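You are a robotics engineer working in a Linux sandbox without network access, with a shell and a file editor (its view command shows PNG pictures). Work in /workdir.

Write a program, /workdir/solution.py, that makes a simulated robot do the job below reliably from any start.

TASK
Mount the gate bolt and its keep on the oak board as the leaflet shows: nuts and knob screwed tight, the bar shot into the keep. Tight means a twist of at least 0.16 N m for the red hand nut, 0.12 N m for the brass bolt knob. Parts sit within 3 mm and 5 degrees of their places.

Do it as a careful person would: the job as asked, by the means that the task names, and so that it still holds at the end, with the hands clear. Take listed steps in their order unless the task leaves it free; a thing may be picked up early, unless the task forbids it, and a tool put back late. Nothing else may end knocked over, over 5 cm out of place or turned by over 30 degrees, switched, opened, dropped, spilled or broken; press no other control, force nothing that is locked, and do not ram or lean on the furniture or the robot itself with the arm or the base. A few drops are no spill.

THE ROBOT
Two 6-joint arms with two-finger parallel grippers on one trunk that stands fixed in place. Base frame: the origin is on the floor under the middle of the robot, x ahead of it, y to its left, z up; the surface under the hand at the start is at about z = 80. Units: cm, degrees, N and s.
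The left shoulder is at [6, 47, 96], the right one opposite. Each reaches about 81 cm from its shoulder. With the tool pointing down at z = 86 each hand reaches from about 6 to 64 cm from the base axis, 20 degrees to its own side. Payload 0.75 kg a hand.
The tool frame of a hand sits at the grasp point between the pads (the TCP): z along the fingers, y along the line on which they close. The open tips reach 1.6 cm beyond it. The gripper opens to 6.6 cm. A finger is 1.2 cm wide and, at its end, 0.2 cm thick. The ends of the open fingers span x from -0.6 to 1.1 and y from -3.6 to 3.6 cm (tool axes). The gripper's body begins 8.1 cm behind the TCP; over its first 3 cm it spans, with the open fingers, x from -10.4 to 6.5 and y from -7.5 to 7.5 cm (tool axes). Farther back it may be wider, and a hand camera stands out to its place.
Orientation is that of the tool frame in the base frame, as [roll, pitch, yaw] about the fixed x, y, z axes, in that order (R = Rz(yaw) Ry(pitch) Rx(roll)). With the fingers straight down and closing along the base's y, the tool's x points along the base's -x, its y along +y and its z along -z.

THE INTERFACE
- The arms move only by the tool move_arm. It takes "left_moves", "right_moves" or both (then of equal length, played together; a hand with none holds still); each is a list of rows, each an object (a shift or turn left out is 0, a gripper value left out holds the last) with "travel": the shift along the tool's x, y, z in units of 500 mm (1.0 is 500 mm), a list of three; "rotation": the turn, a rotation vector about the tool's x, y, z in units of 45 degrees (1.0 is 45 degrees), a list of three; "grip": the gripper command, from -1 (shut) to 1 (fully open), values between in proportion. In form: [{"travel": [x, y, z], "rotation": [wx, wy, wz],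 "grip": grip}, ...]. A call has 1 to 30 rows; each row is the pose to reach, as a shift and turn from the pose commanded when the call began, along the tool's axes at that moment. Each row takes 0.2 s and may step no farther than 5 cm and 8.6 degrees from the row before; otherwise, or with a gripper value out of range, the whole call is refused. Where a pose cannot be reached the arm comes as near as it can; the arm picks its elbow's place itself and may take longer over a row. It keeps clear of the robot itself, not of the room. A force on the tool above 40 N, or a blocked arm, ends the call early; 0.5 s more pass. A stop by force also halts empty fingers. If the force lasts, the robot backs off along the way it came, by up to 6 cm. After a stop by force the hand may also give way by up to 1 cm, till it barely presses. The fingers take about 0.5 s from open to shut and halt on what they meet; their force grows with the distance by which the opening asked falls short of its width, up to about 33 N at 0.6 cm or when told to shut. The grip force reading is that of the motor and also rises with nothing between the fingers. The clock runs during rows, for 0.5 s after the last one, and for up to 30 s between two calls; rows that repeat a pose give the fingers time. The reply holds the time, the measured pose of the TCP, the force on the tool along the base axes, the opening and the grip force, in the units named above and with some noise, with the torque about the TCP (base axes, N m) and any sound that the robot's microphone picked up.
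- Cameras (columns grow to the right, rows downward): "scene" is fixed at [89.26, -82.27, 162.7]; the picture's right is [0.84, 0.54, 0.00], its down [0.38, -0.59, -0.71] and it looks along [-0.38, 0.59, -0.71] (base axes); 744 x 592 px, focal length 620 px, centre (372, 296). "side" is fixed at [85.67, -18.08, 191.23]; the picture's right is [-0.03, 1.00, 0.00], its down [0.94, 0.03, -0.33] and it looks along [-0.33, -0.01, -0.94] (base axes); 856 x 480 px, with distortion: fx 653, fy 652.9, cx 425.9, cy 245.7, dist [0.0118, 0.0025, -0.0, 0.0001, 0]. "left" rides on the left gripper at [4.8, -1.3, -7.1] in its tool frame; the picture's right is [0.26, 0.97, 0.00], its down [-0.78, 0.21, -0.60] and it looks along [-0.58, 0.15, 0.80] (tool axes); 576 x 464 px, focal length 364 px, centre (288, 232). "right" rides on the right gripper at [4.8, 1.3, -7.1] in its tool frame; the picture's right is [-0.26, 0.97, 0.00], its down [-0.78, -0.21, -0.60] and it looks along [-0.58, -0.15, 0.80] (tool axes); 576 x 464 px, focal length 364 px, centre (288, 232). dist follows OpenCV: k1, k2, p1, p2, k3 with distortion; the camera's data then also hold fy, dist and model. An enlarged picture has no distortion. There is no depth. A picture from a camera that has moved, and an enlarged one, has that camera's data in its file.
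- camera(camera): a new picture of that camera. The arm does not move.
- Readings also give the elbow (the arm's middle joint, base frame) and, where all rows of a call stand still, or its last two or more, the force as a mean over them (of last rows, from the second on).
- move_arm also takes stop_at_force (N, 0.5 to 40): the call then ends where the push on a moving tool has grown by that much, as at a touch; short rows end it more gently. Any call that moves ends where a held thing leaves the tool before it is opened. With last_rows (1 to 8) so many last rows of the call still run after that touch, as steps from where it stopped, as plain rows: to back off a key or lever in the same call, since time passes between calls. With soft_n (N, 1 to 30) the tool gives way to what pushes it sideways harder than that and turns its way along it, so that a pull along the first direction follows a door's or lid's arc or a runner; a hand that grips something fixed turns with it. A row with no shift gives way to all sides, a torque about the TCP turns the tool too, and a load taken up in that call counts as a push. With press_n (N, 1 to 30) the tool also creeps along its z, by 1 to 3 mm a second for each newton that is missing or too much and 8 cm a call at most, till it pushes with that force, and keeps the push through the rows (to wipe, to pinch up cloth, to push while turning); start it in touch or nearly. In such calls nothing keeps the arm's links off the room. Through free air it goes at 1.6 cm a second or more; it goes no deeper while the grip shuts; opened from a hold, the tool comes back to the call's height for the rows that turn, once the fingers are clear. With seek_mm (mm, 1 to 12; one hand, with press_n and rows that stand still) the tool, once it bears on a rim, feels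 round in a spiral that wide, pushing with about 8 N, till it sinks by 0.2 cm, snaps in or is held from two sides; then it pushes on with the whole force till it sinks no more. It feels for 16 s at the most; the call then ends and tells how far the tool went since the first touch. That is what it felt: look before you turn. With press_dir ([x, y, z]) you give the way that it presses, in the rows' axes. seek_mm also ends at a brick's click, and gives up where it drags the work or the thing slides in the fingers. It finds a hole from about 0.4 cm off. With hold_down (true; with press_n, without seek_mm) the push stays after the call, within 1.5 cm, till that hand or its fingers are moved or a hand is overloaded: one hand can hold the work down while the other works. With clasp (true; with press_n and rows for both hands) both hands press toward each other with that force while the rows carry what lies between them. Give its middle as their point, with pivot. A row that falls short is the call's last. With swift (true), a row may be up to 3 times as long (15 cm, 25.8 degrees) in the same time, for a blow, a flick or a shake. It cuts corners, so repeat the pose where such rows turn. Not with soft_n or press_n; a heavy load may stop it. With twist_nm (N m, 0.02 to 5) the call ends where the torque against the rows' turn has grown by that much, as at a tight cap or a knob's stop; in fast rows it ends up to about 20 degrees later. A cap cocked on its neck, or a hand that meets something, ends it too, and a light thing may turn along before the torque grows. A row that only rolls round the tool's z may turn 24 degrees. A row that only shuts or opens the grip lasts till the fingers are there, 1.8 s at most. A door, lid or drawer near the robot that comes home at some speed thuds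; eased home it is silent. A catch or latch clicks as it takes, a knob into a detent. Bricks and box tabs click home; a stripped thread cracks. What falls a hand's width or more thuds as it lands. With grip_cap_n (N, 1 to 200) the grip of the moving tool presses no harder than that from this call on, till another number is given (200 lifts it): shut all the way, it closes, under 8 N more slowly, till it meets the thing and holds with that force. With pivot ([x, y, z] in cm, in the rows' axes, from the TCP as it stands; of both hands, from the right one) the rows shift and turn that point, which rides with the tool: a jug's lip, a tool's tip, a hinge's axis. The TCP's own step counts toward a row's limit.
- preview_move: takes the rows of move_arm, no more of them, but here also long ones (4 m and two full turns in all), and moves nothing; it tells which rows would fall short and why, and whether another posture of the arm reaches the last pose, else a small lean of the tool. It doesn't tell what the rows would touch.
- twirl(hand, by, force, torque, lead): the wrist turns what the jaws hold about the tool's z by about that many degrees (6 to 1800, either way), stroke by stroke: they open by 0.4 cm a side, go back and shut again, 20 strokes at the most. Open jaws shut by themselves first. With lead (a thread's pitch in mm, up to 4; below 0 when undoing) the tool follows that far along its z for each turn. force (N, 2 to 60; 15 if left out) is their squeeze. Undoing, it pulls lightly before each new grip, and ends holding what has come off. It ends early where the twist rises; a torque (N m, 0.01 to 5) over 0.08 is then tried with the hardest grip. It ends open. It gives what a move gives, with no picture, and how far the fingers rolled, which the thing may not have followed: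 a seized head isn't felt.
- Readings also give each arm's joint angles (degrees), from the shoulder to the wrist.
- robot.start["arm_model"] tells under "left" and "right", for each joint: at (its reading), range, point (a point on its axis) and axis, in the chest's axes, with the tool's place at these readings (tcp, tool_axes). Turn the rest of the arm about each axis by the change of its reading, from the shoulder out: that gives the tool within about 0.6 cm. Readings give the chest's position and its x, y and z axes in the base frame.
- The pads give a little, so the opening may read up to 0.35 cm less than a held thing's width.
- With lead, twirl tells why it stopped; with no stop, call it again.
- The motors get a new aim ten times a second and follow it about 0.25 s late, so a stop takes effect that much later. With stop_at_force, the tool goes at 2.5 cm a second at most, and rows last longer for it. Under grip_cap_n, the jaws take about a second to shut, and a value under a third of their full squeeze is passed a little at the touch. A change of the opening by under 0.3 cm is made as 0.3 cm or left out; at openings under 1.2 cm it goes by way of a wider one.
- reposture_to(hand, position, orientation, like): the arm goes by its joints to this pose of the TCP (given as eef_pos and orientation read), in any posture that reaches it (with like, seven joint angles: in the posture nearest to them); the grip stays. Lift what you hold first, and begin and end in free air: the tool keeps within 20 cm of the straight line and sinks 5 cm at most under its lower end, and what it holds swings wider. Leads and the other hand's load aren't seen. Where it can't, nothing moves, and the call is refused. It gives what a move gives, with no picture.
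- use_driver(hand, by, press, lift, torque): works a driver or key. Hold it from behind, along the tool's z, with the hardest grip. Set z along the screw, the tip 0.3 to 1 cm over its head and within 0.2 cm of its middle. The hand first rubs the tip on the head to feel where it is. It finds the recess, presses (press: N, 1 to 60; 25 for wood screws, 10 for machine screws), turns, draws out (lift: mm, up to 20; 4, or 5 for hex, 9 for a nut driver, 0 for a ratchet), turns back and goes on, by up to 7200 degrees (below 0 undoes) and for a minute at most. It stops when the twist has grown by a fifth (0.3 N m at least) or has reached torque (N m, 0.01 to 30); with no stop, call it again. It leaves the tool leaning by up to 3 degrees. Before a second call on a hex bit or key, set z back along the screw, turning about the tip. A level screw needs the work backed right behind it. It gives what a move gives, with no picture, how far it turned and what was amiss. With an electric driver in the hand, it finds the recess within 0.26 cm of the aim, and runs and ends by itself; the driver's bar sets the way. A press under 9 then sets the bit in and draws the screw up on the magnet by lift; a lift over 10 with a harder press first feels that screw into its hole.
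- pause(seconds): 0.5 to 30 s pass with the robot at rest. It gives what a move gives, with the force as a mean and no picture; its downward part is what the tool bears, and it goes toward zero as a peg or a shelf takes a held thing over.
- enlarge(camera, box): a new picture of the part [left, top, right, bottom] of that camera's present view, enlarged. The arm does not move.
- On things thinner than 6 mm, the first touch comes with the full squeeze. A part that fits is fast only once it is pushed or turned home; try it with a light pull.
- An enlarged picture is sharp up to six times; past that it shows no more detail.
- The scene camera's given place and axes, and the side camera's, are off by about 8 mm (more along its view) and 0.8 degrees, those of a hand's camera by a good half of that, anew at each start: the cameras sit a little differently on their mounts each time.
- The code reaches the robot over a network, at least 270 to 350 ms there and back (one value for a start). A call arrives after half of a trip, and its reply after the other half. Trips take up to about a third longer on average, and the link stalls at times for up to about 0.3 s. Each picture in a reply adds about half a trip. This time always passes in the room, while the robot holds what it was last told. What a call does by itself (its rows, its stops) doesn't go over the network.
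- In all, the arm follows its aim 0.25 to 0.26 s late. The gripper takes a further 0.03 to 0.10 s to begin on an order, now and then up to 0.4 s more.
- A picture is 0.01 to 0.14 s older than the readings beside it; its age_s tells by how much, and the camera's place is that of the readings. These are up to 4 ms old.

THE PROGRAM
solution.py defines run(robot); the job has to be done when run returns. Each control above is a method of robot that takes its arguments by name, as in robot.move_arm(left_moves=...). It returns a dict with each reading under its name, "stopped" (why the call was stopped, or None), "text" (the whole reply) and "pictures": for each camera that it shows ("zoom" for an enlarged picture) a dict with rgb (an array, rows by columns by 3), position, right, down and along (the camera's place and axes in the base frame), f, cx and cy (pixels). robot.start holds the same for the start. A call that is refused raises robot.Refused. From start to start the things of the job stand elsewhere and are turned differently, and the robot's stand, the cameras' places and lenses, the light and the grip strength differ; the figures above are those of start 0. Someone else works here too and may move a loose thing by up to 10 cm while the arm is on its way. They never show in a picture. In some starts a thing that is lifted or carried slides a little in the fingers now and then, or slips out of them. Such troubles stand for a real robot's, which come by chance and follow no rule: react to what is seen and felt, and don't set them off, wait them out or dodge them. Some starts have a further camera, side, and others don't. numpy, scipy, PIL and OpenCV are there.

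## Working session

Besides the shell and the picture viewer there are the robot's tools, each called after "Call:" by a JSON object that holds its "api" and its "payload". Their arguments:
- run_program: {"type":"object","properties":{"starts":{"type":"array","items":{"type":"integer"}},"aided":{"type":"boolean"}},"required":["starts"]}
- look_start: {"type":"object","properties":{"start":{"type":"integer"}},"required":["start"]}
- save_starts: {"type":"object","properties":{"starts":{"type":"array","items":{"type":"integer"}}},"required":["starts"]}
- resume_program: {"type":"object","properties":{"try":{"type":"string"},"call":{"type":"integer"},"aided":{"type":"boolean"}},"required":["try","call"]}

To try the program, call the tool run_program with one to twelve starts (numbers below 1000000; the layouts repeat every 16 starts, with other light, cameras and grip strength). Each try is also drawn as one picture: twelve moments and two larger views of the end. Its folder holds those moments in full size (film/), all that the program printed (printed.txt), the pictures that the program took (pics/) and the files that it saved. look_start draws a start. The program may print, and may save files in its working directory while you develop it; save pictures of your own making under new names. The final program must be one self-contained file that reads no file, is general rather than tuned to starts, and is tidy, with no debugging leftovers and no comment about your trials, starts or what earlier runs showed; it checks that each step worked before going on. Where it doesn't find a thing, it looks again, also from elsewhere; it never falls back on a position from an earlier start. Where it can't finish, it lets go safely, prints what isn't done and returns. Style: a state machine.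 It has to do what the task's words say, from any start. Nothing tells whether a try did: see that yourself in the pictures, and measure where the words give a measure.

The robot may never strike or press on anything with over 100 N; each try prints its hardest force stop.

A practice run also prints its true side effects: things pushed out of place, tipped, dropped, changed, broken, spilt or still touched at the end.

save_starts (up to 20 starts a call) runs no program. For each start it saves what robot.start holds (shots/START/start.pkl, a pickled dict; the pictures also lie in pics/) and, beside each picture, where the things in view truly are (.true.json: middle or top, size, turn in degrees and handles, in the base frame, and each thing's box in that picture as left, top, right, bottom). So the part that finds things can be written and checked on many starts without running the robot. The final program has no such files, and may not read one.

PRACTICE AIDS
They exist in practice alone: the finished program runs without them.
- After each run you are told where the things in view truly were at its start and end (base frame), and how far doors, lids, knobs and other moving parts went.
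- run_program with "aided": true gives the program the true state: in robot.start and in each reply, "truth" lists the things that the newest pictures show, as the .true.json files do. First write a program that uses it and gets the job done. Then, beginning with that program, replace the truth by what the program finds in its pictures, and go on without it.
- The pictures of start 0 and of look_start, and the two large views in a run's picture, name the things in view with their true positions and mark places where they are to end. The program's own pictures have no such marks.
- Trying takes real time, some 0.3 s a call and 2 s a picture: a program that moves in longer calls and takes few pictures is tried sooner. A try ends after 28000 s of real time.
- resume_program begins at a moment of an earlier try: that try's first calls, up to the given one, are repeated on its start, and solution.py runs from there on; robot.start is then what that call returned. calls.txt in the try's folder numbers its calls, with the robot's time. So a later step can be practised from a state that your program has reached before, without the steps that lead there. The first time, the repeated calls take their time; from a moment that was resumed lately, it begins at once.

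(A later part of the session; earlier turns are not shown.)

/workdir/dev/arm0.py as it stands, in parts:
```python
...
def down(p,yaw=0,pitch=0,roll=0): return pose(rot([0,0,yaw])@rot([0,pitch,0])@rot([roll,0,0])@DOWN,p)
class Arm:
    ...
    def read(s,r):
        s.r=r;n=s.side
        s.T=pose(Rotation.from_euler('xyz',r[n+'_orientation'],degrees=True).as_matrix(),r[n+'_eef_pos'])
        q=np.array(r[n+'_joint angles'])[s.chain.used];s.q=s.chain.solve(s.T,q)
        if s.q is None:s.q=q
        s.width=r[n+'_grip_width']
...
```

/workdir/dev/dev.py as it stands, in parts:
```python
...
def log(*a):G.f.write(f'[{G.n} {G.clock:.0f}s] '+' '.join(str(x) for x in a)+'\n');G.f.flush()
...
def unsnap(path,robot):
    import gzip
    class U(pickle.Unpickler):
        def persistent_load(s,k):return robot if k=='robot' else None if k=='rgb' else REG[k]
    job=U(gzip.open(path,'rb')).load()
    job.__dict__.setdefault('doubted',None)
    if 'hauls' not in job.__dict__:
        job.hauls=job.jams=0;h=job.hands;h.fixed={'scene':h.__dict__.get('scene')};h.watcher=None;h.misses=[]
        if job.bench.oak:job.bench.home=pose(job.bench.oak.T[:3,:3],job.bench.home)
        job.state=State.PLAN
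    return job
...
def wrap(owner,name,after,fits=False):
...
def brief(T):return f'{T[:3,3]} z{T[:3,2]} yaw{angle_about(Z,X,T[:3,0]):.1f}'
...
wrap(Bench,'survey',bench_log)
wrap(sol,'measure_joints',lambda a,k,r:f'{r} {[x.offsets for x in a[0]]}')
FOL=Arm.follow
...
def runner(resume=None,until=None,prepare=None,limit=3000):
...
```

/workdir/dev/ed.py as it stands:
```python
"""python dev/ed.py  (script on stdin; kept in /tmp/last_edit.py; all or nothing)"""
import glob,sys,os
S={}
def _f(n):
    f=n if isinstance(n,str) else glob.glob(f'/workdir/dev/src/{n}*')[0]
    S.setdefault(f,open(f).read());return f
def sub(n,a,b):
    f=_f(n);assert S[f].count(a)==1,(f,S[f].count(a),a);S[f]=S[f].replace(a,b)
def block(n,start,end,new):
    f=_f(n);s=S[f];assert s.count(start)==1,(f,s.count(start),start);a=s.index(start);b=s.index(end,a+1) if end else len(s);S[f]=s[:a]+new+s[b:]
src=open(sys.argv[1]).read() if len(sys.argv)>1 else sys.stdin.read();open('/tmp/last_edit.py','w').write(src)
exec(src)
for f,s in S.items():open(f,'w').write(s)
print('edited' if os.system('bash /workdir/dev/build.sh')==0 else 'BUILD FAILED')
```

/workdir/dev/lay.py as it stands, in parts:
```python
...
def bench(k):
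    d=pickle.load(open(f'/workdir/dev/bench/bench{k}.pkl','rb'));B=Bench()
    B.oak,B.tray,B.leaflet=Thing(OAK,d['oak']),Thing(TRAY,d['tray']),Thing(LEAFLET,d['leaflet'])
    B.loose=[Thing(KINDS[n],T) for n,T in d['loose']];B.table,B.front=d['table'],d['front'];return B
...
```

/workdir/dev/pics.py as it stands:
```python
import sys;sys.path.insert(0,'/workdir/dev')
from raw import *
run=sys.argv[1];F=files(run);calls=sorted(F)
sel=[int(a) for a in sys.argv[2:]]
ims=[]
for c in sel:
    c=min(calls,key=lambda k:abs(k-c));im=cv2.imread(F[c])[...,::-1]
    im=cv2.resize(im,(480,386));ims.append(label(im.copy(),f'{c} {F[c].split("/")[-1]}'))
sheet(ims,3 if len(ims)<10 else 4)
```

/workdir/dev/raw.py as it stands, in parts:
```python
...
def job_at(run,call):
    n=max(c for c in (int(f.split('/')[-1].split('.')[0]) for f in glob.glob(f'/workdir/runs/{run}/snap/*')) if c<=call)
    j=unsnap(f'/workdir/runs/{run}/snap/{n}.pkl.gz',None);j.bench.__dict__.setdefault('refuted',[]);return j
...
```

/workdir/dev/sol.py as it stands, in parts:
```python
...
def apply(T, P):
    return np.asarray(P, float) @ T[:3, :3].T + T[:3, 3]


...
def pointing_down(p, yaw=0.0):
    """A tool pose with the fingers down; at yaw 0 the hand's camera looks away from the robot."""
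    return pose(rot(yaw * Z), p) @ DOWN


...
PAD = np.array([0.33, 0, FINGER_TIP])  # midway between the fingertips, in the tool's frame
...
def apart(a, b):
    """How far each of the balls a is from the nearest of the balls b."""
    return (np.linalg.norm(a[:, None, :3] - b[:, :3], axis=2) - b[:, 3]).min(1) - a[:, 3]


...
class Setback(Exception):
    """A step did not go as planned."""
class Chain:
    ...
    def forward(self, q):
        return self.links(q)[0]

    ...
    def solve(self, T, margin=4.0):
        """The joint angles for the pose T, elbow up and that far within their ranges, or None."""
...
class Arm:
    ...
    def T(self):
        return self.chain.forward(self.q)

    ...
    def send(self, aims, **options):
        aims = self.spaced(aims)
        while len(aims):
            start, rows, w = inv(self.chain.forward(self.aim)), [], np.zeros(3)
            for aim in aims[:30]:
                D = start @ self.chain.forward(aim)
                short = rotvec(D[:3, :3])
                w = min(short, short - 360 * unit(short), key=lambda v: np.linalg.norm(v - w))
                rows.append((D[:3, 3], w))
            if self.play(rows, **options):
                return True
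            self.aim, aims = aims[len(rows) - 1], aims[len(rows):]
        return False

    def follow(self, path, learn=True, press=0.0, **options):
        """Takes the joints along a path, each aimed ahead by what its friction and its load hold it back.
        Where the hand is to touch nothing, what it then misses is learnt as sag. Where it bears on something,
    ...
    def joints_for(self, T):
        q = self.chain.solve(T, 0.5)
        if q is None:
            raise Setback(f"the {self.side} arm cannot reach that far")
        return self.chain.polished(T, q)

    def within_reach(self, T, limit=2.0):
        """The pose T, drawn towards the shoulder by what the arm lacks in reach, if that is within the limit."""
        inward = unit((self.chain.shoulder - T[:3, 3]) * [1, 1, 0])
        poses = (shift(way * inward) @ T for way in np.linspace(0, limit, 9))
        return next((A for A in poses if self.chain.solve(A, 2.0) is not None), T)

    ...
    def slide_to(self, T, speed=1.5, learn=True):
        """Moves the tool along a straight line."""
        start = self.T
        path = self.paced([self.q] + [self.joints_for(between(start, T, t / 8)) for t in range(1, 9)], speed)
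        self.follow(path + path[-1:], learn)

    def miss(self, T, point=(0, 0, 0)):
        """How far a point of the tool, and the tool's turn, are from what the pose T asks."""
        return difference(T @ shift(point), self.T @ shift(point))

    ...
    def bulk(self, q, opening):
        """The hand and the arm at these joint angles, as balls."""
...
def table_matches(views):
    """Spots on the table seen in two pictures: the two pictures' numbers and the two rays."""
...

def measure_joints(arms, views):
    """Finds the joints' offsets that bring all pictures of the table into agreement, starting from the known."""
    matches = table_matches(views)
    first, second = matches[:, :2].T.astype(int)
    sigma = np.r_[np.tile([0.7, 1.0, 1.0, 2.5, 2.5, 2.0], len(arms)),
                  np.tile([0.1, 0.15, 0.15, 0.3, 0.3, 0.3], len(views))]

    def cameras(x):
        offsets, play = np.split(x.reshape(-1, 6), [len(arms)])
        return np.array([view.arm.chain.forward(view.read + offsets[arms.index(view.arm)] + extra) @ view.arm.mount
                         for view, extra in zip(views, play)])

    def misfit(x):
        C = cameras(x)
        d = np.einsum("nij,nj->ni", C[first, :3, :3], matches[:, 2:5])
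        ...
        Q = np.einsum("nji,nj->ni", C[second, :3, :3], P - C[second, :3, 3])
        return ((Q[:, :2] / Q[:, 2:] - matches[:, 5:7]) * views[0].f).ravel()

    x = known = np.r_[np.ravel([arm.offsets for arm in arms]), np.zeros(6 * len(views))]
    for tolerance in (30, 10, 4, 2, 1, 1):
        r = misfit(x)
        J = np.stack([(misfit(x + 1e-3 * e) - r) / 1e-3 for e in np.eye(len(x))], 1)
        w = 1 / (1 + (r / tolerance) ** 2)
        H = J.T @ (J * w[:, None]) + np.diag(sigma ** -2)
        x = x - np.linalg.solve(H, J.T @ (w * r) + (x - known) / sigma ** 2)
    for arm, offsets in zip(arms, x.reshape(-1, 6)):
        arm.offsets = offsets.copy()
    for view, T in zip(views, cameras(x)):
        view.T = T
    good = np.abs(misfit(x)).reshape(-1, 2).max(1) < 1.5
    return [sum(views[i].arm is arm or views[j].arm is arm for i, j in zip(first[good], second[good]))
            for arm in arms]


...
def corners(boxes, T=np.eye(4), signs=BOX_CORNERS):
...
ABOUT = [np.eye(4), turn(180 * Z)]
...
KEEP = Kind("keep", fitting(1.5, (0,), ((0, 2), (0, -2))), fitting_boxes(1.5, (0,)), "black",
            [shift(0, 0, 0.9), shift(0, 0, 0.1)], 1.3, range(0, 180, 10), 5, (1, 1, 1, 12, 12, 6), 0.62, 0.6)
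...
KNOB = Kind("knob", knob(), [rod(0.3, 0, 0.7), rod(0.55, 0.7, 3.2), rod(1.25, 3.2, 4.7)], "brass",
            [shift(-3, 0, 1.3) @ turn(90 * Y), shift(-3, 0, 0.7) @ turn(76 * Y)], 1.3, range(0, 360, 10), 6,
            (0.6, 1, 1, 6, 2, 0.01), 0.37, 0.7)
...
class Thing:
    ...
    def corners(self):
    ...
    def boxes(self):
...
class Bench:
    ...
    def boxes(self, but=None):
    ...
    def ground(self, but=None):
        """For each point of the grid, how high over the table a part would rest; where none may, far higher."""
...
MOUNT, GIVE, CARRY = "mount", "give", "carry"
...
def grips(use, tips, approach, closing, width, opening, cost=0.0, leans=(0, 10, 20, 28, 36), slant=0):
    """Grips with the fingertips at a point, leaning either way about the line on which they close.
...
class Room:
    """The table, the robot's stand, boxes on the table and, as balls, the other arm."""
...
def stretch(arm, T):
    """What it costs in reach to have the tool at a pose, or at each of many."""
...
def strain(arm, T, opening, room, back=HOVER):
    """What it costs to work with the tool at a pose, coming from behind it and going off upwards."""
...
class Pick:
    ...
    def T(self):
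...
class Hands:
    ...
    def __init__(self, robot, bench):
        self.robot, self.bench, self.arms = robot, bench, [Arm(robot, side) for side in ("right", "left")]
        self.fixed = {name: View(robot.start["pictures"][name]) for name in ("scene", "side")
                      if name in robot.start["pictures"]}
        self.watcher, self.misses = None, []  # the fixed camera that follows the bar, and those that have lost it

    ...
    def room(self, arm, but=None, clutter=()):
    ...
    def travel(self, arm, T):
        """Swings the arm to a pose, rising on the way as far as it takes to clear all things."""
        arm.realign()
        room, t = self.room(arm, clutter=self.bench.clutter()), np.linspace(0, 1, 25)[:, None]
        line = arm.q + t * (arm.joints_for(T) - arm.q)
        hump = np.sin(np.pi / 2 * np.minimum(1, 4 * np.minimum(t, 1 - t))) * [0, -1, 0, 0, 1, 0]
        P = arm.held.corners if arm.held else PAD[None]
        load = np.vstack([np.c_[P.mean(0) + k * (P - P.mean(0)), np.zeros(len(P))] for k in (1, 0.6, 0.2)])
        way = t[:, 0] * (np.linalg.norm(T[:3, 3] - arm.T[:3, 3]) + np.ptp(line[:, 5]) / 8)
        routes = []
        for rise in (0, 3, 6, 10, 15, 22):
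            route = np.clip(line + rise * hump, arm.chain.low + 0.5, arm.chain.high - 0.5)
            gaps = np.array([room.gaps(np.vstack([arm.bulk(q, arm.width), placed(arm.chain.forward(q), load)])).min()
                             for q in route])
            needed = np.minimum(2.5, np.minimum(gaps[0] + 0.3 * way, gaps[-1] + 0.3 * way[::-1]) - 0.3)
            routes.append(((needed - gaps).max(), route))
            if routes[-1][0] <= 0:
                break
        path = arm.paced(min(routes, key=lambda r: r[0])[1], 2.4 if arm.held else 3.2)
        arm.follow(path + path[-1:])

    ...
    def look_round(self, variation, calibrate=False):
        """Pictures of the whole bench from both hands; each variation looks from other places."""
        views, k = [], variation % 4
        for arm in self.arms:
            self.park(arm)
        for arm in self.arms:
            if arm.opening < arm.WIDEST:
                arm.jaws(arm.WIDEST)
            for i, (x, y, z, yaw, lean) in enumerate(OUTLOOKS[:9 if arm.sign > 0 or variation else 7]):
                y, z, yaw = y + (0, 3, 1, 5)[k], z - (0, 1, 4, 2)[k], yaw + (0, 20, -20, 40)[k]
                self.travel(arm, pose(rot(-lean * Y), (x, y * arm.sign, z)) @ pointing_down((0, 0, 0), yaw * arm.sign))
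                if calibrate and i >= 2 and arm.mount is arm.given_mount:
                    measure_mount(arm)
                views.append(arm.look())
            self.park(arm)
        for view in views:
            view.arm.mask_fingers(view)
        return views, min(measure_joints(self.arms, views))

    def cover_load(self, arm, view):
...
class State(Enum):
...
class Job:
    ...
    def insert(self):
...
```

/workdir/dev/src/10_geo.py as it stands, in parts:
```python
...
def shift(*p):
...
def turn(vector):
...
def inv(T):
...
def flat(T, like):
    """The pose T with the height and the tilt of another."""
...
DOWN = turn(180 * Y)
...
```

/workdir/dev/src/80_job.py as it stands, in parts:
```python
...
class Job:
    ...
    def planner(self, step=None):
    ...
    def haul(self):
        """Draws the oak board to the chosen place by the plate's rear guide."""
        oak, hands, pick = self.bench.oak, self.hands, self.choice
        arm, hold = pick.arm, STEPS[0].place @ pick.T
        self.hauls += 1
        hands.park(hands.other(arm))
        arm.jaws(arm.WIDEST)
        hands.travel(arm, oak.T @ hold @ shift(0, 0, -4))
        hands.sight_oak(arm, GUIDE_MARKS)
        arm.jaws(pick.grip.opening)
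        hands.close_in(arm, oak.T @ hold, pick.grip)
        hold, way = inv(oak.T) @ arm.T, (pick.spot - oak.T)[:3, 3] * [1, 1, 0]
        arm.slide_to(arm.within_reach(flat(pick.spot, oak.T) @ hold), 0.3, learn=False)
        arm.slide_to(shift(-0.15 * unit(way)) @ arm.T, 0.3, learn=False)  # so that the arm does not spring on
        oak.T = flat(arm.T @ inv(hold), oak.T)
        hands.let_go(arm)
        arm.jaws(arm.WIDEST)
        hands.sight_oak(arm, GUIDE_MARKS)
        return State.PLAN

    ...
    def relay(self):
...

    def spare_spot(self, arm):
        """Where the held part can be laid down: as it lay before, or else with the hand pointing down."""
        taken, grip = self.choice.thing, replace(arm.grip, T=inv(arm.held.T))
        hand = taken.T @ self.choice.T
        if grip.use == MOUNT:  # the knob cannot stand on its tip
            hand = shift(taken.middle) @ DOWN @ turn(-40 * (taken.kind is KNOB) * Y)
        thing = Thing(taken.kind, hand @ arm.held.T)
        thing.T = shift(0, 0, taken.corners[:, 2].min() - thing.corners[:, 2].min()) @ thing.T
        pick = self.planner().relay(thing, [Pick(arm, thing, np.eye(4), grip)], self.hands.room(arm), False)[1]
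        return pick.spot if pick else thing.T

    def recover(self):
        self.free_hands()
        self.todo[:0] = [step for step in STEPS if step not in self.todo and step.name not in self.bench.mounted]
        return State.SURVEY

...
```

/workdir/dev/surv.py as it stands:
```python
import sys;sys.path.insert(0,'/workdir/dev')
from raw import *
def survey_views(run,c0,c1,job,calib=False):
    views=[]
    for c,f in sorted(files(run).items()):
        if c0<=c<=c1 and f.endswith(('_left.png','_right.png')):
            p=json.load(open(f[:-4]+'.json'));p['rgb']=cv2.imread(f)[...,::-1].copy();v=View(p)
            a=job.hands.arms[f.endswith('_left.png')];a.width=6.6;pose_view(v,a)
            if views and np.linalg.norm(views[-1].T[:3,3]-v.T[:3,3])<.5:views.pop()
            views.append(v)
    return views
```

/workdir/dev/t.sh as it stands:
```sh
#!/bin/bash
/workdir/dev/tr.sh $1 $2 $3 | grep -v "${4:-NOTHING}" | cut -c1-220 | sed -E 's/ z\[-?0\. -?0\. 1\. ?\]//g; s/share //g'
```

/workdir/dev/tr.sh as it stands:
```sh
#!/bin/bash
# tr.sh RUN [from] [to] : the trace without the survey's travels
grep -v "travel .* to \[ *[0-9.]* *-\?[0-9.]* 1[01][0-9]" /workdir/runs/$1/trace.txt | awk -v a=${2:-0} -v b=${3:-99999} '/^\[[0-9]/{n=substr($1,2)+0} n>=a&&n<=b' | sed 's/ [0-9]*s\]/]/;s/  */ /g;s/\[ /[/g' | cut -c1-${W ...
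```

```bash
cd /workdir; awk '($1>=442 && $1<=453)||($1>=459 && $1<=468)||($1>=160&&$1<=172)' runs/046_start108/moves.txt | cut -c1-170; dev/t.sh 046_start108 156 173; python - <<'E'
import sys;sys.path.insert(0,'/workdir/dev')
from raw import *
j=job_at('046_start108',435);a=j.hands.arms[0];print(a.chain.low,a.chain.high)
for p in ((15,30,113),(24,45,120),(24,45,116),(26,45,114),(28,47,116)):print(p,a.joints_for(pointing_down((p[0],-p[1],p[2]))))
E
python dev/pics.py 046_start108 440 453 468
```

```text
162 295.5 r rows1 p[44.94, -5.56, 89.73] F[-2.0, -1.8, 1.9] M[-0.17, 0.06, 0.13] w3.6 f0.1
163 297.8 r rows7 p[45.18, -4.49, 86.9] F[-8.8, -7.3, 1.1] M[-0.23, 0.11, 0.1] w3.6 f0.0
164 299.3 r rows4 p[45.2, -4.47, 86.91] F[-7.2, -6.5, 0.7] M[-0.17, 0.12, 0.09] w3.6 f0.0
165 301.4 r rows6 p[45.19, -4.18, 86.13] F[-8.0, -7.1, 1.8] M[-0.2, 0.13, 0.11] w3.6 f0.0
166 302.5 r rows1 p[45.18, -4.13, 86.15] F[-5.4, -6.2, 1.8] M[-0.36, 0.06, -0.01] w1.97 f30.7
167 304.9 r rows8 p[44.35, -4.91, 86.16] F[14.0, 12.6, -4.0] M[0.05, 0.0, 0.17] w1.97 f30.7
168 306.6 r rows4 p[44.48, -4.88, 86.15] F[-10.4, -9.2, -0.5] M[0.31, -0.05, -0.07] w1.97 f31.1
169 307.8 r rows1 p[44.54, -4.83, 86.15] F[-1.2, -1.5, 2.2] M[-0.1, 0.21, 0.06] w3.36 f0.0
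170 309.8 r rows6 p[44.45, -6.11, 89.81] F[8.8, 8.1, -3.6] M[0.21, -0.12, -0.07] w3.36 f0.0
171 311.0 r rows1 p[44.44, -6.23, 89.81] F[8.0, 7.8, -2.7] M[0.11, -0.15, -0.03] w6.58 f0.1
442 912.4 l rows1 p[42.96, -0.54, 88.56] F[-5.8, 4.7, 1.0] M[0.09, -0.05, -0.01] w3.6 f0.0
443 914.8 l rows8 p[42.19, -2.66, 85.76] F[-9.1, 9.0, 1.7] M[0.14, 0.05, -0.14] w3.6 f0.1
444 916.4 l rows4 p[42.19, -2.77, 85.77] F[-5.3, 6.6, 1.6] M[0.08, 0.11, -0.04] w3.6 f0.2
445 918.0 l rows4 p[42.16, -2.77, 85.76] F[-7.9, 8.0, 0.3] M[-0.16, -0.14, 0.09] w3.6 f0.0
446 919.8 l rows5 p[42.22, -3.21, 85.18] F[-10.0, 9.4, 1.7] M[-0.06, 0.09, 0.0] w3.6 f0.1
447 921.0 l rows1 p[42.21, -3.24, 85.18] F[-5.8, 8.0, 3.4] M[0.09, 0.25, -0.15] w1.97 f31.2
448 924.8 l rows15 p[42.98, -2.17, 85.1] F[-4.9, -0.9, 1.3] M[0.22, -0.24, 0.11] w1.97 f31.5
449 926.4 l rows4 p[43.01, -2.19, 85.12] F[-4.4, 7.2, 5.1] M[0.4, 0.13, -0.08] w1.97 f30.9
450 927.6 l rows1 p[43.01, -2.33, 85.12] F[-4.1, 3.8, 2.8] M[0.17, 0.1, -0.12] w3.36 f0.2
451 929.6 l rows6 p[43.22, -0.1, 88.3] F[10.1, -10.4, -3.2] M[-0.15, -0.09, 0.1] w3.36 f0.2
452 931.2 l rows1 p[43.22, 0.12, 88.23] F[10.7, -10.0, -1.9] M[0.09, 0.11, -0.06] w6.58 f0.1
459 940.9 l rows1 p[43.08, -0.05, 88.48] F[3.0, -4.9, -3.1] M[0.0, -0.17, 0.06] w3.58 f0.1
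460 943.3 l rows8 p[43.04, -1.81, 85.77] F[-9.3, 10.0, 1.2] M[0.11, 0.15, -0.1] w3.58 f0.0
461 945.3 l rows6 p[43.07, -2.31, 85.14] F[-8.8, 8.3, 1.6] M[-0.01, 0.04, -0.03] w3.58 f0.1
462 946.5 l rows1 p[43.07, -2.33, 85.14] F[-4.9, 5.9, 2.6] M[0.16, 0.18, -0.15] w1.97 f31.4
463 949.5 l rows11 p[43.09, -2.02, 85.11] F[5.2, -11.2, -5.4] M[-0.32, -0.13, -0.05] w1.97 f30.9
464 951.1 l rows4 p[43.11, -1.98, 85.13] F[9.6, -9.7, -7.7] M[-0.02, -0.04, 0.02] w1.97 f31.0
465 952.1 l rows1 p[43.05, -2.05, 85.26] F[9.3, -9.1, -3.8] M[0.11, 0.05, -0.08] w3.36 f0.0
466 954.1 l rows6 p[43.27, 0.13, 88.52] F[10.8, -10.5, -3.9] M[-0.13, -0.12, 0.14] w3.36 f0.1
467 955.3 l rows1 p[43.2, 0.26, 88.45] F[12.7, -11.7, -2.5] M[0.12, 0.1, -0.09] w6.58 f0.1
[156] sight_oak 0.66 d[-0.01 0.01 0.01] [0.05 0.09 -0.11] [45.58 -10.24 83.57] yaw-89.8
[156] sight_marks 0.67 [0. -0.] 0.01 | 0.69 [0.01 -0. ] 0.02
[156] refit keep 0.76 d[-0.04 0.05 0.01] [-0.1 -0.13 -0.08] [6.66 0.05 0.01] yaw-0.1
[156] is_in_place True
[156] PRINT keep: done
[156] ===== PLAN keep cpu 43
[156] better_berth right cost 1.3 from [45.57 -10.25 83.57] yaw-89.8 to [44.59 -11.26 83.57] yaw-90.0
[156] ===== HAUL nut 1 cpu 44
[159] travel right to [45.56 -5.79 89.44] lean 20 miss [0.14 0.08 0.13] q [41. 39. 66. 17. 63. 124.]
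[161] sight_oak 0.68 d[0.01 0.03 -0.01] [0.85 0.55 -0.02] [45.61 -10.25 83.55] yaw-89.8
[164] settle 0.077 miss [-0.06 0.07 -0.03 0.13 -0.01 -0.02]
[166] close_in miss [-0.03 -0.01 -0.02 0.01 -0. -0.06] w1.97
[173] sight_oak 0.64 d[-0.02 0. -0.01] [0.14 0.6 0.19] [44.95 -10.93 83.54] z[0. -0.01 1. ] yaw-89.3
[173] ===== PLAN nut 1 cpu 46
[173] better_berth None
[173] fetch left mount cost 12.2 thing [41.54 22.6 80.55] yaw-0.0 spot [33. 0. 80.]
[173] ===== PICK nut 1 cpu 48
[-175. -104.    2. -175. -105. -175.] [175.  70. 178. 175. 126. 175.]
(15, 30, 113) [ 62.06 -29.66 104.26   0.05 105.42  62.02]
(24, 45, 120) [  6.36 -26.65  87.75   0.01 118.94   6.3 ]
(24, 45, 116) [  6.36 -29.87  98.35   0.01 111.56   6.3 ]
(26, 45, 114) [  5.73 -27.58 100.85   0.01 106.77   5.67]
(28, 47, 116) [  0.02 -23.02  93.46   0.01 109.6   -0.03]
```

View /tmp/a.png

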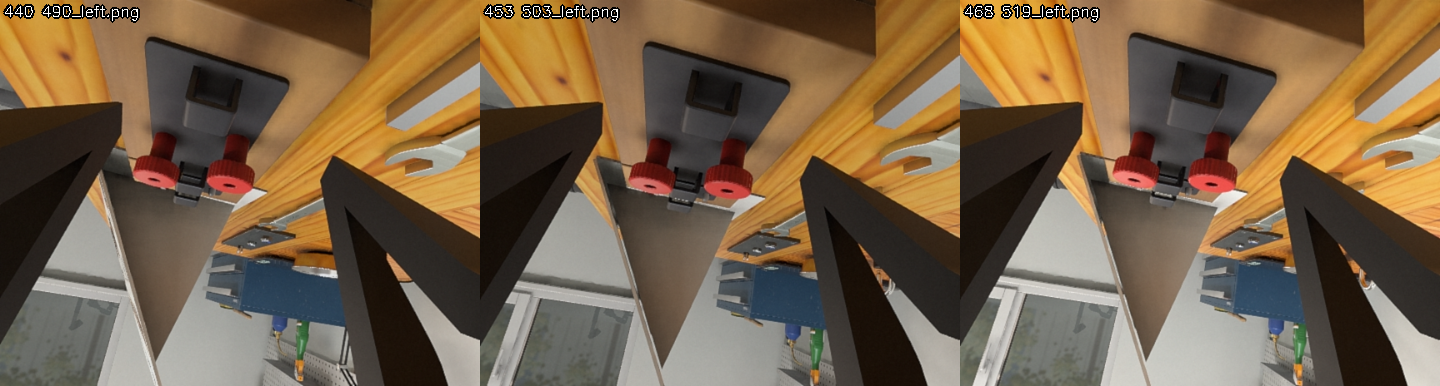

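```bash
cd /workdir; awk '$1==167||$1==448||$1==449||$1==461||$1==463||$1==464{printf "%d lead %.2f %.2f %.2f %.2f %.2f %.2f  want %.2f %.2f %.2f %.2f %.2f %.2f miss %.2f %.2f %.2f %.2f %.2f %.2f\n",$1,$5,$6,$7,$8,$9,$10,$17,$18,$19,$20,$21,$22,$23,$24,$25,$26,$27,$28}' runs/046_start108/lead.txt; grep -n "def flat" -A8 dev/src/10_geo.py; grep -h "RESTORE\|HAUL" -A7 runs/04[25]*/trace.txt | grep "sight_oak\|=====\|berth" | cut -c1-170 | head -40
```

```text
167 lead -0.11 -1.12 0.20 -0.34 0.39 0.90  want -0.07 -3.02 5.64 0.46 -2.55 -0.75 miss -0.09 -0.20 0.34 -0.08 0.46 0.84
448 lead -2.00 -0.20 0.27 0.31 0.01 -0.22  want -4.25 0.78 -1.58 2.23 4.39 -7.12 miss -2.06 -0.20 0.13 -0.34 0.26 0.02
449 lead 0.37 -0.06 0.40 0.94 -0.67 -0.35  want 0.16 0.03 -0.06 -0.06 -0.06 0.18 miss 0.07 -0.05 0.24 0.48 -0.24 -0.32
461 lead 0.39 -0.25 0.50 0.46 -0.60 -0.14  want 0.45 1.17 -0.85 -0.10 -0.61 0.15 miss 0.06 -0.08 0.24 0.04 -0.15 -0.12
463 lead -1.74 -2.04 1.23 0.33 -0.57 0.13  want -2.26 -0.39 0.70 0.47 0.25 -1.25 miss -1.82 -0.29 0.40 -0.26 -0.31 0.34
464 lead 0.43 -1.91 0.69 0.76 -0.35 -0.05  want 0.16 -0.01 0.03 -0.04 -0.10 0.15 miss 0.10 0.12 -0.13 0.34 0.10 -0.05
91:def flat(T, like):
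92-    """The pose T with the height and the tilt of another."""
93-    D = inv(like) @ T
94-    return like @ pose(rot(angle_about(Z, X, D[:3, 0]) * Z), D[:3, 3] * [1, 1, 0])
95-
96-
97-def squared_up(columns):
98-    u, _, v = np.linalg.svd(np.stack(columns, 1))
99-    return u @ v
[863 1636s] ===== RESTORE nut 3 cpu 125
[868 1640s] sight_oak share 0.63 d[ 0.18  0.16 -0.1 ] [-0.14 -0.99 -0.08] [ 38.56 -29.76  83.19] z[0. 0. 1.] yaw-89.6
[875 1656s] ===== TIGHTEN nut 3 cpu 127
[706 1397s] ===== RESTORE nut 3 cpu 142
[711 1403s] sight_oak share 0.62 d[ 0.02  0.19 -0.12] [-1.92 -0.5  -0.52] [ 39.72 -19.99  83.65] z[0. 0. 1.] yaw-87.9
[719 1420s] ===== TIGHTEN nut 3 cpu 143
[349 715s] ===== RESTORE nut 1 cpu 87
[354 722s] sight_oak share 0.57 d[-0.14  0.03 -0.1 ] [-1.63 -0.88 -0.57] [43.73 -9.58 83.  ] z[-0.    0.02  1.  ] yaw-93.3
[362 737s] ===== RECOVER nut 1 cpu 88
[422 871s] ===== RESTORE nut 1 cpu 116
[427 880s] sight_oak share 0.57 d[-0.16  0.02 -0.04] [-1.82 -0.9  -0.09] [43.59 -9.6  83.58] z[-0.  0.  1.] yaw-93.5
[433 893s] ===== RECOVER nut 1 cpu 117
[492 1027s] ===== RESTORE nut 1 cpu 143
[497 1035s] sight_oak share 0.58 d[-0.17 -0.03 -0.09] [-1.8  -0.8  -0.11] [ 43.46 -10.09  84.02] z[0. 0. 1.] yaw-94.7
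[508 1057s] ===== TIGHTEN nut 1 cpu 144
[865 1817s] ===== RESTORE nut 3 cpu 199
[870 1823s] sight_oak share 0.60 d[-0.08  0.02 -0.01] [-0.7  -0.58 -0.09] [42.72 -7.51 83.78] z[0. 0. 1.] yaw-98.3
[880 1844s] ===== TIGHTEN nut 3 cpu 201
[678 1332s] ===== RESTORE nut 3 cpu 112
[683 1336s] sight_oak share 0.65 d[-0.03  0.08 -0.16] [ 0.11 -0.83 -0.24] [ 38.23 -16.48  83.52] z[0. 0. 1.] yaw-87.3
[690 1352s] ===== TIGHTEN nut 3 cpu 114
[521 1110s] ===== RESTORE nut 3 cpu 79
[526 1117s] sight_oak share 0.69 d[ 0.03  0.03 -0.04] [ 0.2  -0.79 -0.45] [ 32.66 -25.94  83.58] z[-0.    0.01  1.  ] yaw-93.8
[538 1141s] ===== TIGHTEN nut 3 cpu 81
[505 1017s] ===== RESTORE nut 2 cpu 89
[510 1022s] sight_oak share 0.68 d[ 0.06  0.15 -0.05] [-0.77 -0.28 -0.05] [ 48.13 -24.98  83.68] z[0. 0. 1.] yaw-85.4
[518 1040s] ===== TIGHTEN nut 2 cpu 91
[692 1420s] ===== RESTORE nut 3 cpu 115
[697 1428s] sight_oak share 0.68 d[ 0.05  0.11 -0.06] [-0.55 -0.16 -0.1 ] [ 48.01 -24.54  83.62] z[0. 0. 1.] yaw-91.0
[704 1444s] ===== TIGHTEN nut 3 cpu 116
[699 1335s] ===== RESTORE nut 3 cpu 90
[704 1341s] sight_oak share 0.63 d[-0.13  0.19 -0.01] [-0.03 -0.03 -0.12] [ 33.62 -15.81  83.57] z[-0.  0.  1.] yaw-87.3
[711 1358s] ===== TIGHTEN nut 3 cpu 92
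[839 1571s] ===== RESTORE nut 3 cpu 105
[844 1577s] sight_oak share 0.60 d[-0.14  0.21  0.02] [ 0.23 -0.24 -0.1 ] [ 33.97 -15.56  83.57] z[-0.  0.  1.] yaw-86.3
[853 1598s] ===== TIGHTEN nut 3 cpu 107
[933 1752s] ===== RESTORE nut 3 cpu 116
[938 1760s] sight_oak share 0.63 d[-0.14  0.29 -0.03] [-0.06 -0.21  0.01] [ 34.19 -15.45  83.57] z[0. 0. 1.] yaw-86.2
[947 1780s] ===== TIGHTEN nut 3 cpu 117
```

```bash
cd /workdir; python dev/ed.py <<'E'
sub(40,'''def measure_joints(arms, views):
    """Finds the joints' offsets that bring all pictures of the table into agreement, starting from the known."""
    matches = table_matches(views)
    first, second = matches[:, :2].T.astype(int)
    sigma = np.r_[np.tile([0.7, 1.0, 1.0, 2.5, 2.5, 2.0], len(arms)),
                  np.tile([0.1, 0.15, 0.15, 0.3, 0.3, 0.3], len(views))]
''','''OFFSETS, PLAY = np.array([0.7, 1.0, 1.0, 2.5, 2.5, 2.0]), np.array([0.1, 0.15, 0.15, 0.3, 0.3, 0.3])  # degrees


def measure_joints(arms, views, spread):
    """Finds the joints' offsets that bring all pictures of the table into agreement. spread is the covariance of
    the offsets as known so far; returns what it then is, and on how many matches the less supported arm rests."""
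    matches = table_matches(views)
    first, second = matches[:, :2].T.astype(int)
    prior = block_diag(np.linalg.inv(spread), np.diag(np.tile(PLAY, len(views)) ** -2))
''')
sub(40,'''        H = J.T @ (J * w[:, None]) + np.diag(sigma ** -2)
        x = x - np.linalg.solve(H, J.T @ (w * r) + (x - known) / sigma ** 2)
''','''        H = J.T @ (J * w[:, None]) + prior
        x = x - np.linalg.solve(H, J.T @ (w * r) + prior @ (x - known))
''')
sub(40,'''    return [sum(views[i].arm is arm or views[j].arm is arm for i, j in zip(first[good], second[good]))
            for arm in arms]''','''    return np.linalg.inv(H)[:len(spread), :len(spread)], min(
        sum(arm in (views[i].arm, views[j].arm) for i, j in zip(first[good], second[good])) for arm in arms)''')
sub(70,'''        return views, min(measure_joints(self.arms, views))
''','''        self.spread, matches = measure_joints(self.arms, views, self.spread)
        return views, matches
''')
sub(70,'''        self.watcher, self.misses = None, []''','''        self.spread = np.diag(np.tile(OFFSETS, 2) ** 2)
        self.watcher, self.misses = None, []''')
sub(70,'''            route = np.clip(line + rise * hump, arm.chain.low + 0.5, arm.chain.high - 0.5)
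''','''            route = np.clip(line + rise * hump, low, high)
''')
sub(70,'''        routes = []
''','''        low, high = np.minimum(line, arm.chain.low + 7), np.maximum(line, arm.chain.high - 7)
        routes = []
''')
sub(70,"(24, 45, 120)","(26, 45, 116)")
sub(30,'''            self.aim, aims = aims[len(rows) - 1], aims[len(rows):]
''','''            self.aim, aims = aims[len(rows) - 1], aims[len(rows):]
            if "out of reach" in self.reply["text"] and np.abs(self.aim - self.read).max() > 6:
                self.aim = self.read.copy()
                raise Setback(f"the {self.side} arm fell short of its aim")
''')
sub(80,'''        arm.slide_to(arm.within_reach(flat(pick.spot, oak.T) @ hold), 0.3, learn=False)
''','''        goal = arm.within_reach(flat(pick.spot, oak.T) @ hold)
        for _ in range(2):  # the board's friction holds the soft arm back, so it is then aimed beyond its goal
            arm.slide_to(goal, 0.3, learn=False)
            short = arm.miss(goal, PAD)[:3] * [1, 1, 0]
            goal = arm.within_reach(shift(np.clip(short, -2, 2)) @ goal)
''')
block(80,"    def spare_spot","    def recover",'''    def spare_spot(self, arm):
        """Where the held part can be laid down: as it lay before, or else with the hand pointing down."""
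        taken, first = self.choice.thing, self.choice.thing.T @ self.choice.T
        upright = shift(taken.middle) @ DOWN @ turn(-40 * (taken.kind is KNOB) * Y)  # the knob cannot stand on its tip
        for grip in (replace(arm.grip, T=inv(arm.held.T)), arm.grip):
            thing = Thing(taken.kind, (upright if grip.use == MOUNT else first) @ inv(grip.T))
            thing.T = shift(0, 0, taken.corners[:, 2].min() - thing.corners[:, 2].min()) @ thing.T
            pick = self.planner().relay(thing, [Pick(arm, thing, np.eye(4), grip)], self.hands.room(arm), False)[1]
            if pick:
                return pick.spot @ grip.T @ arm.held.T
        return first @ arm.held.T

''')
sub('dev/dev.py',"wrap(sol,'measure_joints',lambda a,k,r:f'{r} ","wrap(sol,'measure_joints',lambda a,k,r:f'{r[1]} ")
sub('dev/dev.py',"    job.__dict__.setdefault('doubted',None)\n    if 'hauls'","    job.__dict__.setdefault('doubted',None);job.hands.__dict__.setdefault('spread',np.diag(np.tile(OFFSETS,2)**2))\n    if 'hauls'")
E
sed -n 1,30p dev/src/10_geo.py; sed -n '/def spare_spot/,/def give_up/p' dev/src/80_job.py
```

```text
edited
"""Mounts the gate bolt on the oak board: plate and keep, three hand nuts, the bar and its knob.

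The parts are found, and followed in the fingers, by fitting their edges to the cameras' pictures. The state machine
is the class Job at the end. Any step whose check fails clears the hands, surveys the bench anew and goes on from
what it then sees. On the oak board, x runs along the bar towards the keep and z is up from the board's top.
"""
import contextlib
import functools
import itertools
from dataclasses import dataclass, replace
from enum import Enum, auto

import cv2
import numpy as np
from scipy.spatial.transform import Rotation

TABLE = 80.0
X, Y, Z = np.eye(3)


# ---------------------------------------------------------------- poses and pictures (cm, degrees)

def rot(vector):
    return cv2.Rodrigues(np.radians(np.asarray(vector, float)))[0]


def rotvec(R):
    return np.degrees(Rotation.from_matrix(R).as_rotvec())


    def spare_spot(self, arm):
        """Where the held part can be laid down: as it lay before, or else with the hand pointing down."""
        taken, first = self.choice.thing, self.choice.thing.T @ self.choice.T
        upright = shift(taken.middle) @ DOWN @ turn(-40 * (taken.kind is KNOB) * Y)  # the knob cannot stand on its tip
        for grip in (replace(arm.grip, T=inv(arm.held.T)), arm.grip):
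            thing = Thing(taken.kind, (upright if grip.use == MOUNT else first) @ inv(grip.T))
            thing.T = shift(0, 0, taken.corners[:, 2].min() - thing.corners[:, 2].min()) @ thing.T
            pick = self.planner().relay(thing, [Pick(arm, thing, np.eye(4), grip)], self.hands.room(arm), False)[1]
            if pick:
                return pick.spot @ grip.T @ arm.held.T
        return first @ arm.held.T

    def recover(self):
        self.free_hands()
        self.todo[:0] = [step for step in STEPS if step not in self.todo and step.name not in self.bench.mounted]
        return State.SURVEY

    def give_up(self):
```

```bash
cd /workdir; python dev/ed.py <<'E'
sub(10,"from scipy.spatial.transform","from scipy.linalg import block_diag\nfrom scipy.spatial.transform")
E
python dev/lint.py; cat > /tmp/t6.py <<'E'
import sys;sys.path.insert(0,'/workdir/dev')
from surv import *
import re
for run in sys.argv[1:]:
    ends=[int(m) for m in re.findall(r'\[(\d+) \d+s\] measure_joints',open(f'/workdir/runs/{run}/trace.txt').read())]
    j=job_at(run,48);H=j.hands;oak=j.bench.oak.T
    for a in H.arms:a.offsets=np.zeros(6)
    for e in ends[:6]:
        views=survey_views(run,e-(48 if e==48 else 41),e,j)
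        H.spread,m=measure_joints(H.arms,views,H.spread);out=[]
        for a in H.arms:
            q=a.chain.solve(a.within_reach(pointing_down((40,10*a.sign,86)),9),0);out.append((a.chain.forward(q+a.offsets)-a.chain.forward(q))[:3,3])
        print(run,e,len(views),m,*[a.offsets for a in H.arms],*out,np.sqrt(np.diag(H.spread))[:3],flush=True)
E
python /tmp/t6.py 046_start76 042_start76 > /tmp/s0.txt 2>&1 & python /tmp/t6.py 039_start70 042_start69 > /tmp/s1.txt 2>&1; wait; cat /tmp/s0.txt /tmp/s1.txt; python - <<'E'
import sys;sys.path.insert(0,'/workdir/dev')
from raw import *
j=job_at('046_start76',224);a=j.arm;s=j.spare_spot(a);print(brief(s),a.chain.solve(s@inv(a.held.T)))
j=job_at('046_start87',654);h=j.hands;a=h.arms[0];print(h.fixed['scene'].T[:3,3])
for p in ((15,30,113),(24,45,120),(26,45,116)):
    T=pointing_down((p[0],-p[1],p[2]));board = apply(j.bench.oak.T, list(itertools.product(range(-16, 11, 2), (-5, 0, 5), [0])))
    balls, eye = a.bulk(a.joints_for(T), a.WIDEST), h.fixed["scene"].T[:3, 3]
    print(p,sum(apart(np.linspace([*p, 0.5], [*eye, 0.5], 60), balls).min() < 0 for p in board))
E
```

```text
edited
046_start76 48 16 238 [ 0.77  0.43 -0.67 -3.46  0.66 -1.13] [-1.33 -0.14 -0.08  4.   -0.15 -0.37] [ 0.39 -0.25 -0.02] [ 0.01 -0.19  0.2 ] [0.16 0.35 0.59]
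046_start76 94 18 91 [ 0.73  0.2  -0.31 -3.44  0.69 -1.07] [-1.34 -0.08 -0.11  4.24 -0.22 -0.39] [ 0.3  -0.39  0.01] [-0.01 -0.27  0.18] [0.13 0.31 0.52]
042_start76 48 16 240 [ 0.55  0.3  -0.16 -3.69  0.04 -1.43] [-1.66 -0.03 -0.15  3.97 -0.38 -0.77] [ 0.56 -0.46 -0.15] [ 0.3  -0.06  0.14] [0.16 0.34 0.57]
042_start76 183 18 108 [ 0.66  0.33 -0.01 -3.76  0.09 -1.33] [-1.65  0.17 -0.38  4.17 -0.26 -0.61] [ 0.43 -0.48 -0.25] [ 0.28 -0.15  0.09] [0.12 0.31 0.51]
042_start76 407 18 371 [ 0.65  0.23  0.18 -3.62 -0.12 -1.23] [-1.67 -0.14  0.22  4.17 -0.67 -0.67] [ 0.4  -0.46 -0.25] [ 0.21 -0.05  0.06] [0.1  0.25 0.4 ]
042_start76 477 18 73 [ 0.73  0.1   0.4  -3.54 -0.12 -1.18] [-1.58 -0.28  0.42  4.25 -0.67 -0.55] [ 0.26 -0.47 -0.25] [ 0.07 -0.06  0.09] [0.1  0.23 0.38]
042_start76 936 18 412 [ 0.71  0.19  0.18 -3.54  0.02 -1.3 ] [-1.63 -0.26  0.41  4.32 -0.64 -0.61] [ 0.31 -0.45 -0.23] [ 0.09 -0.04  0.08] [0.08 0.19 0.31]
042_start76 1148 18 128 [ 0.7   0.16  0.27 -3.54 -0.03 -1.31] [-1.64 -0.19  0.29  4.35 -0.56 -0.61] [ 0.3  -0.47 -0.24] [ 0.1  -0.06  0.07] [0.08 0.19 0.3 ]
039_start70 48 16 301 [-0.68  0.55 -1.52  2.11 -1.33  0.97] [-0.29 -0.22  0.58 -2.69  0.14 -0.87] [0.76 0.92 0.29] [ 0.61  1.   -0.07] [0.15 0.34 0.55]
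039_start70 821 18 391 [-0.64  0.29 -1.16  2.14 -1.34  1.22] [-0.16 -0.01  0.16 -2.61  0.35 -0.9 ] [0.62 0.85 0.34] [ 0.59  0.82 -0.05] [0.11 0.26 0.42]
039_start70 1038 18 600 [-0.58  0.24 -1.01  2.13 -1.4   1.22] [-0.09 -0.04  0.2  -2.53  0.33 -0.76] [0.55 0.85 0.31] [ 0.52  0.77 -0.05] [0.09 0.19 0.32]
042_start69 48 16 403 [-0.49 -0.15  0.08 -1.24  0.52 -4.  ] [-0.82 -0.22 -0.29  2.64 -1.34  0.94] [ 0.47 -0.71  0.09] [ 0.37 -0.58  0.36] [0.13 0.27 0.44]
042_start69 110 18 297 [-0.28 -0.23  0.44 -1.31  0.27 -3.68] [-0.69 -0.16 -0.35  2.73 -1.22  1.07] [ 0.3  -0.67 -0.01] [ 0.25 -0.66  0.34] [0.1  0.22 0.36]
042_start69 1331 18 641 [-0.3  -0.42  0.82 -1.27 -0.06 -3.72] [-0.72 -0.38  0.11  2.82 -1.56  1.14] [ 0.26 -0.71 -0.03] [ 0.19 -0.6   0.31] [0.08 0.17 0.27]
[38.34  6.21 82.51] z[-0.25 -0.1   0.96] yaw20.9 [64.09 50.15 54.91 -7.45 67.94 46.41]
[-45.03 -65.74 201.07]
(15, 30, 113) 12
(24, 45, 120) 0
(26, 45, 116) 0
```

```bash
cd /workdir; cat > solution.py <<'E'
import sys;sys.path.insert(0,'/workdir/dev')
from dev import *
F={}
def at(job,x,y):return job.bench.home is not None and np.linalg.norm(job.bench.home[:2,3]-[x,y])<1.5
def edge_plan(job):
    th=job.choice.thing;room=Room(job.bench.boxes(th));best=[];g=job.bench.ground(th)
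    free=job.bench.grid[(cv2.dilate(g,np.ones((15,15)))==0)][::40]
    for grip in grips(MOUNT,(0,0,1.1),-Z,Y,1.94,3.8,leans=(40,)):
        for a in job.hands.arms:
            for spin in ABOUT:
                c=strain(a,th.T@spin@grip.T,3.8,room)
                if not np.isfinite(c):continue
                for p in free:
                    for yaw in range(0,360,45):
                        for s in(-86,86):
                            S=shift(p+1.6*Z)@turn(yaw*Z)@turn(s*Y)
                            if (S@grip.T)[2,2]<-.6 and np.isfinite(stretch(a,S@grip.T)):best.append((c+stretch(a,S@grip.T),len(best),Pick(a,th,spin,grip,0,S)))
    best.sort(key=lambda b:b[:2])
    for c,_,p in best[:300]:
        if strain(p.arm,p.spot@p.grip.T,3.8,room)<6:return p
def until(job):
    if at(job,35,-25.5) and job.step.kind is KEEP:
        if job.state is State.PICK and 'set' not in F:
            p=edge_plan(job);log('EDGE',p and brief(p.spot))
            if p:job.choice,job.arm=p,p.arm
            else:F['set']=2
        if job.state is State.RELAY and 'set' not in F:F['set']=1
        elif F.get('set')==1:F['set']=2;job.state=State.RECOVER
    if at(job,35.4,-9.7) and job.state is State.SHOOT and job.bench.mounted['bar'].T[0,3]>-4.5 and 'loose' not in F:
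        F['loose']=1;job.jams=2;job.state=State.LOOSEN
run=runner(until=until,limit=4200)
E
python - <<'E'
import sys;sys.path.insert(0,'/workdir/dev');sys.path.insert(0,'/workdir')
from raw import *
import solution
j=job_at('046_start81',103);t=time.time();p=solution.edge_plan(j);print(p and (p.arm.side,brief(p.spot)),time.time()-t)
E
```

```text
('right', '[ 55.  -50.   81.6] z[0.   1.   0.07] yaw90.0') 0.19094586372375488
```

```bash
cd /workdir; sed -i 's/best.append((c+stretch(a,S@grip.T),/best.append((c+stretch(a,S@grip.T)+.2*np.linalg.norm(p[:2]-[44,-2]),/; s/\[::40\]/[::7]/; s/np.ones((15,15))/np.ones((11,11))/' solution.py; python - <<'E'
import sys;sys.path.insert(0,'/workdir/dev');sys.path.insert(0,'/workdir')
from raw import *
import solution
j=job_at('046_start81',103);t=time.time();p=solution.edge_plan(j);print(p and (p.arm.side,brief(p.spot)),time.time()-t)
E
cp -r dev/src dev/src_047
```

```text
('right', '[45.  -2.  81.6] z[-0.   -1.    0.07] yaw-90.0') 1.2922017574310303
```

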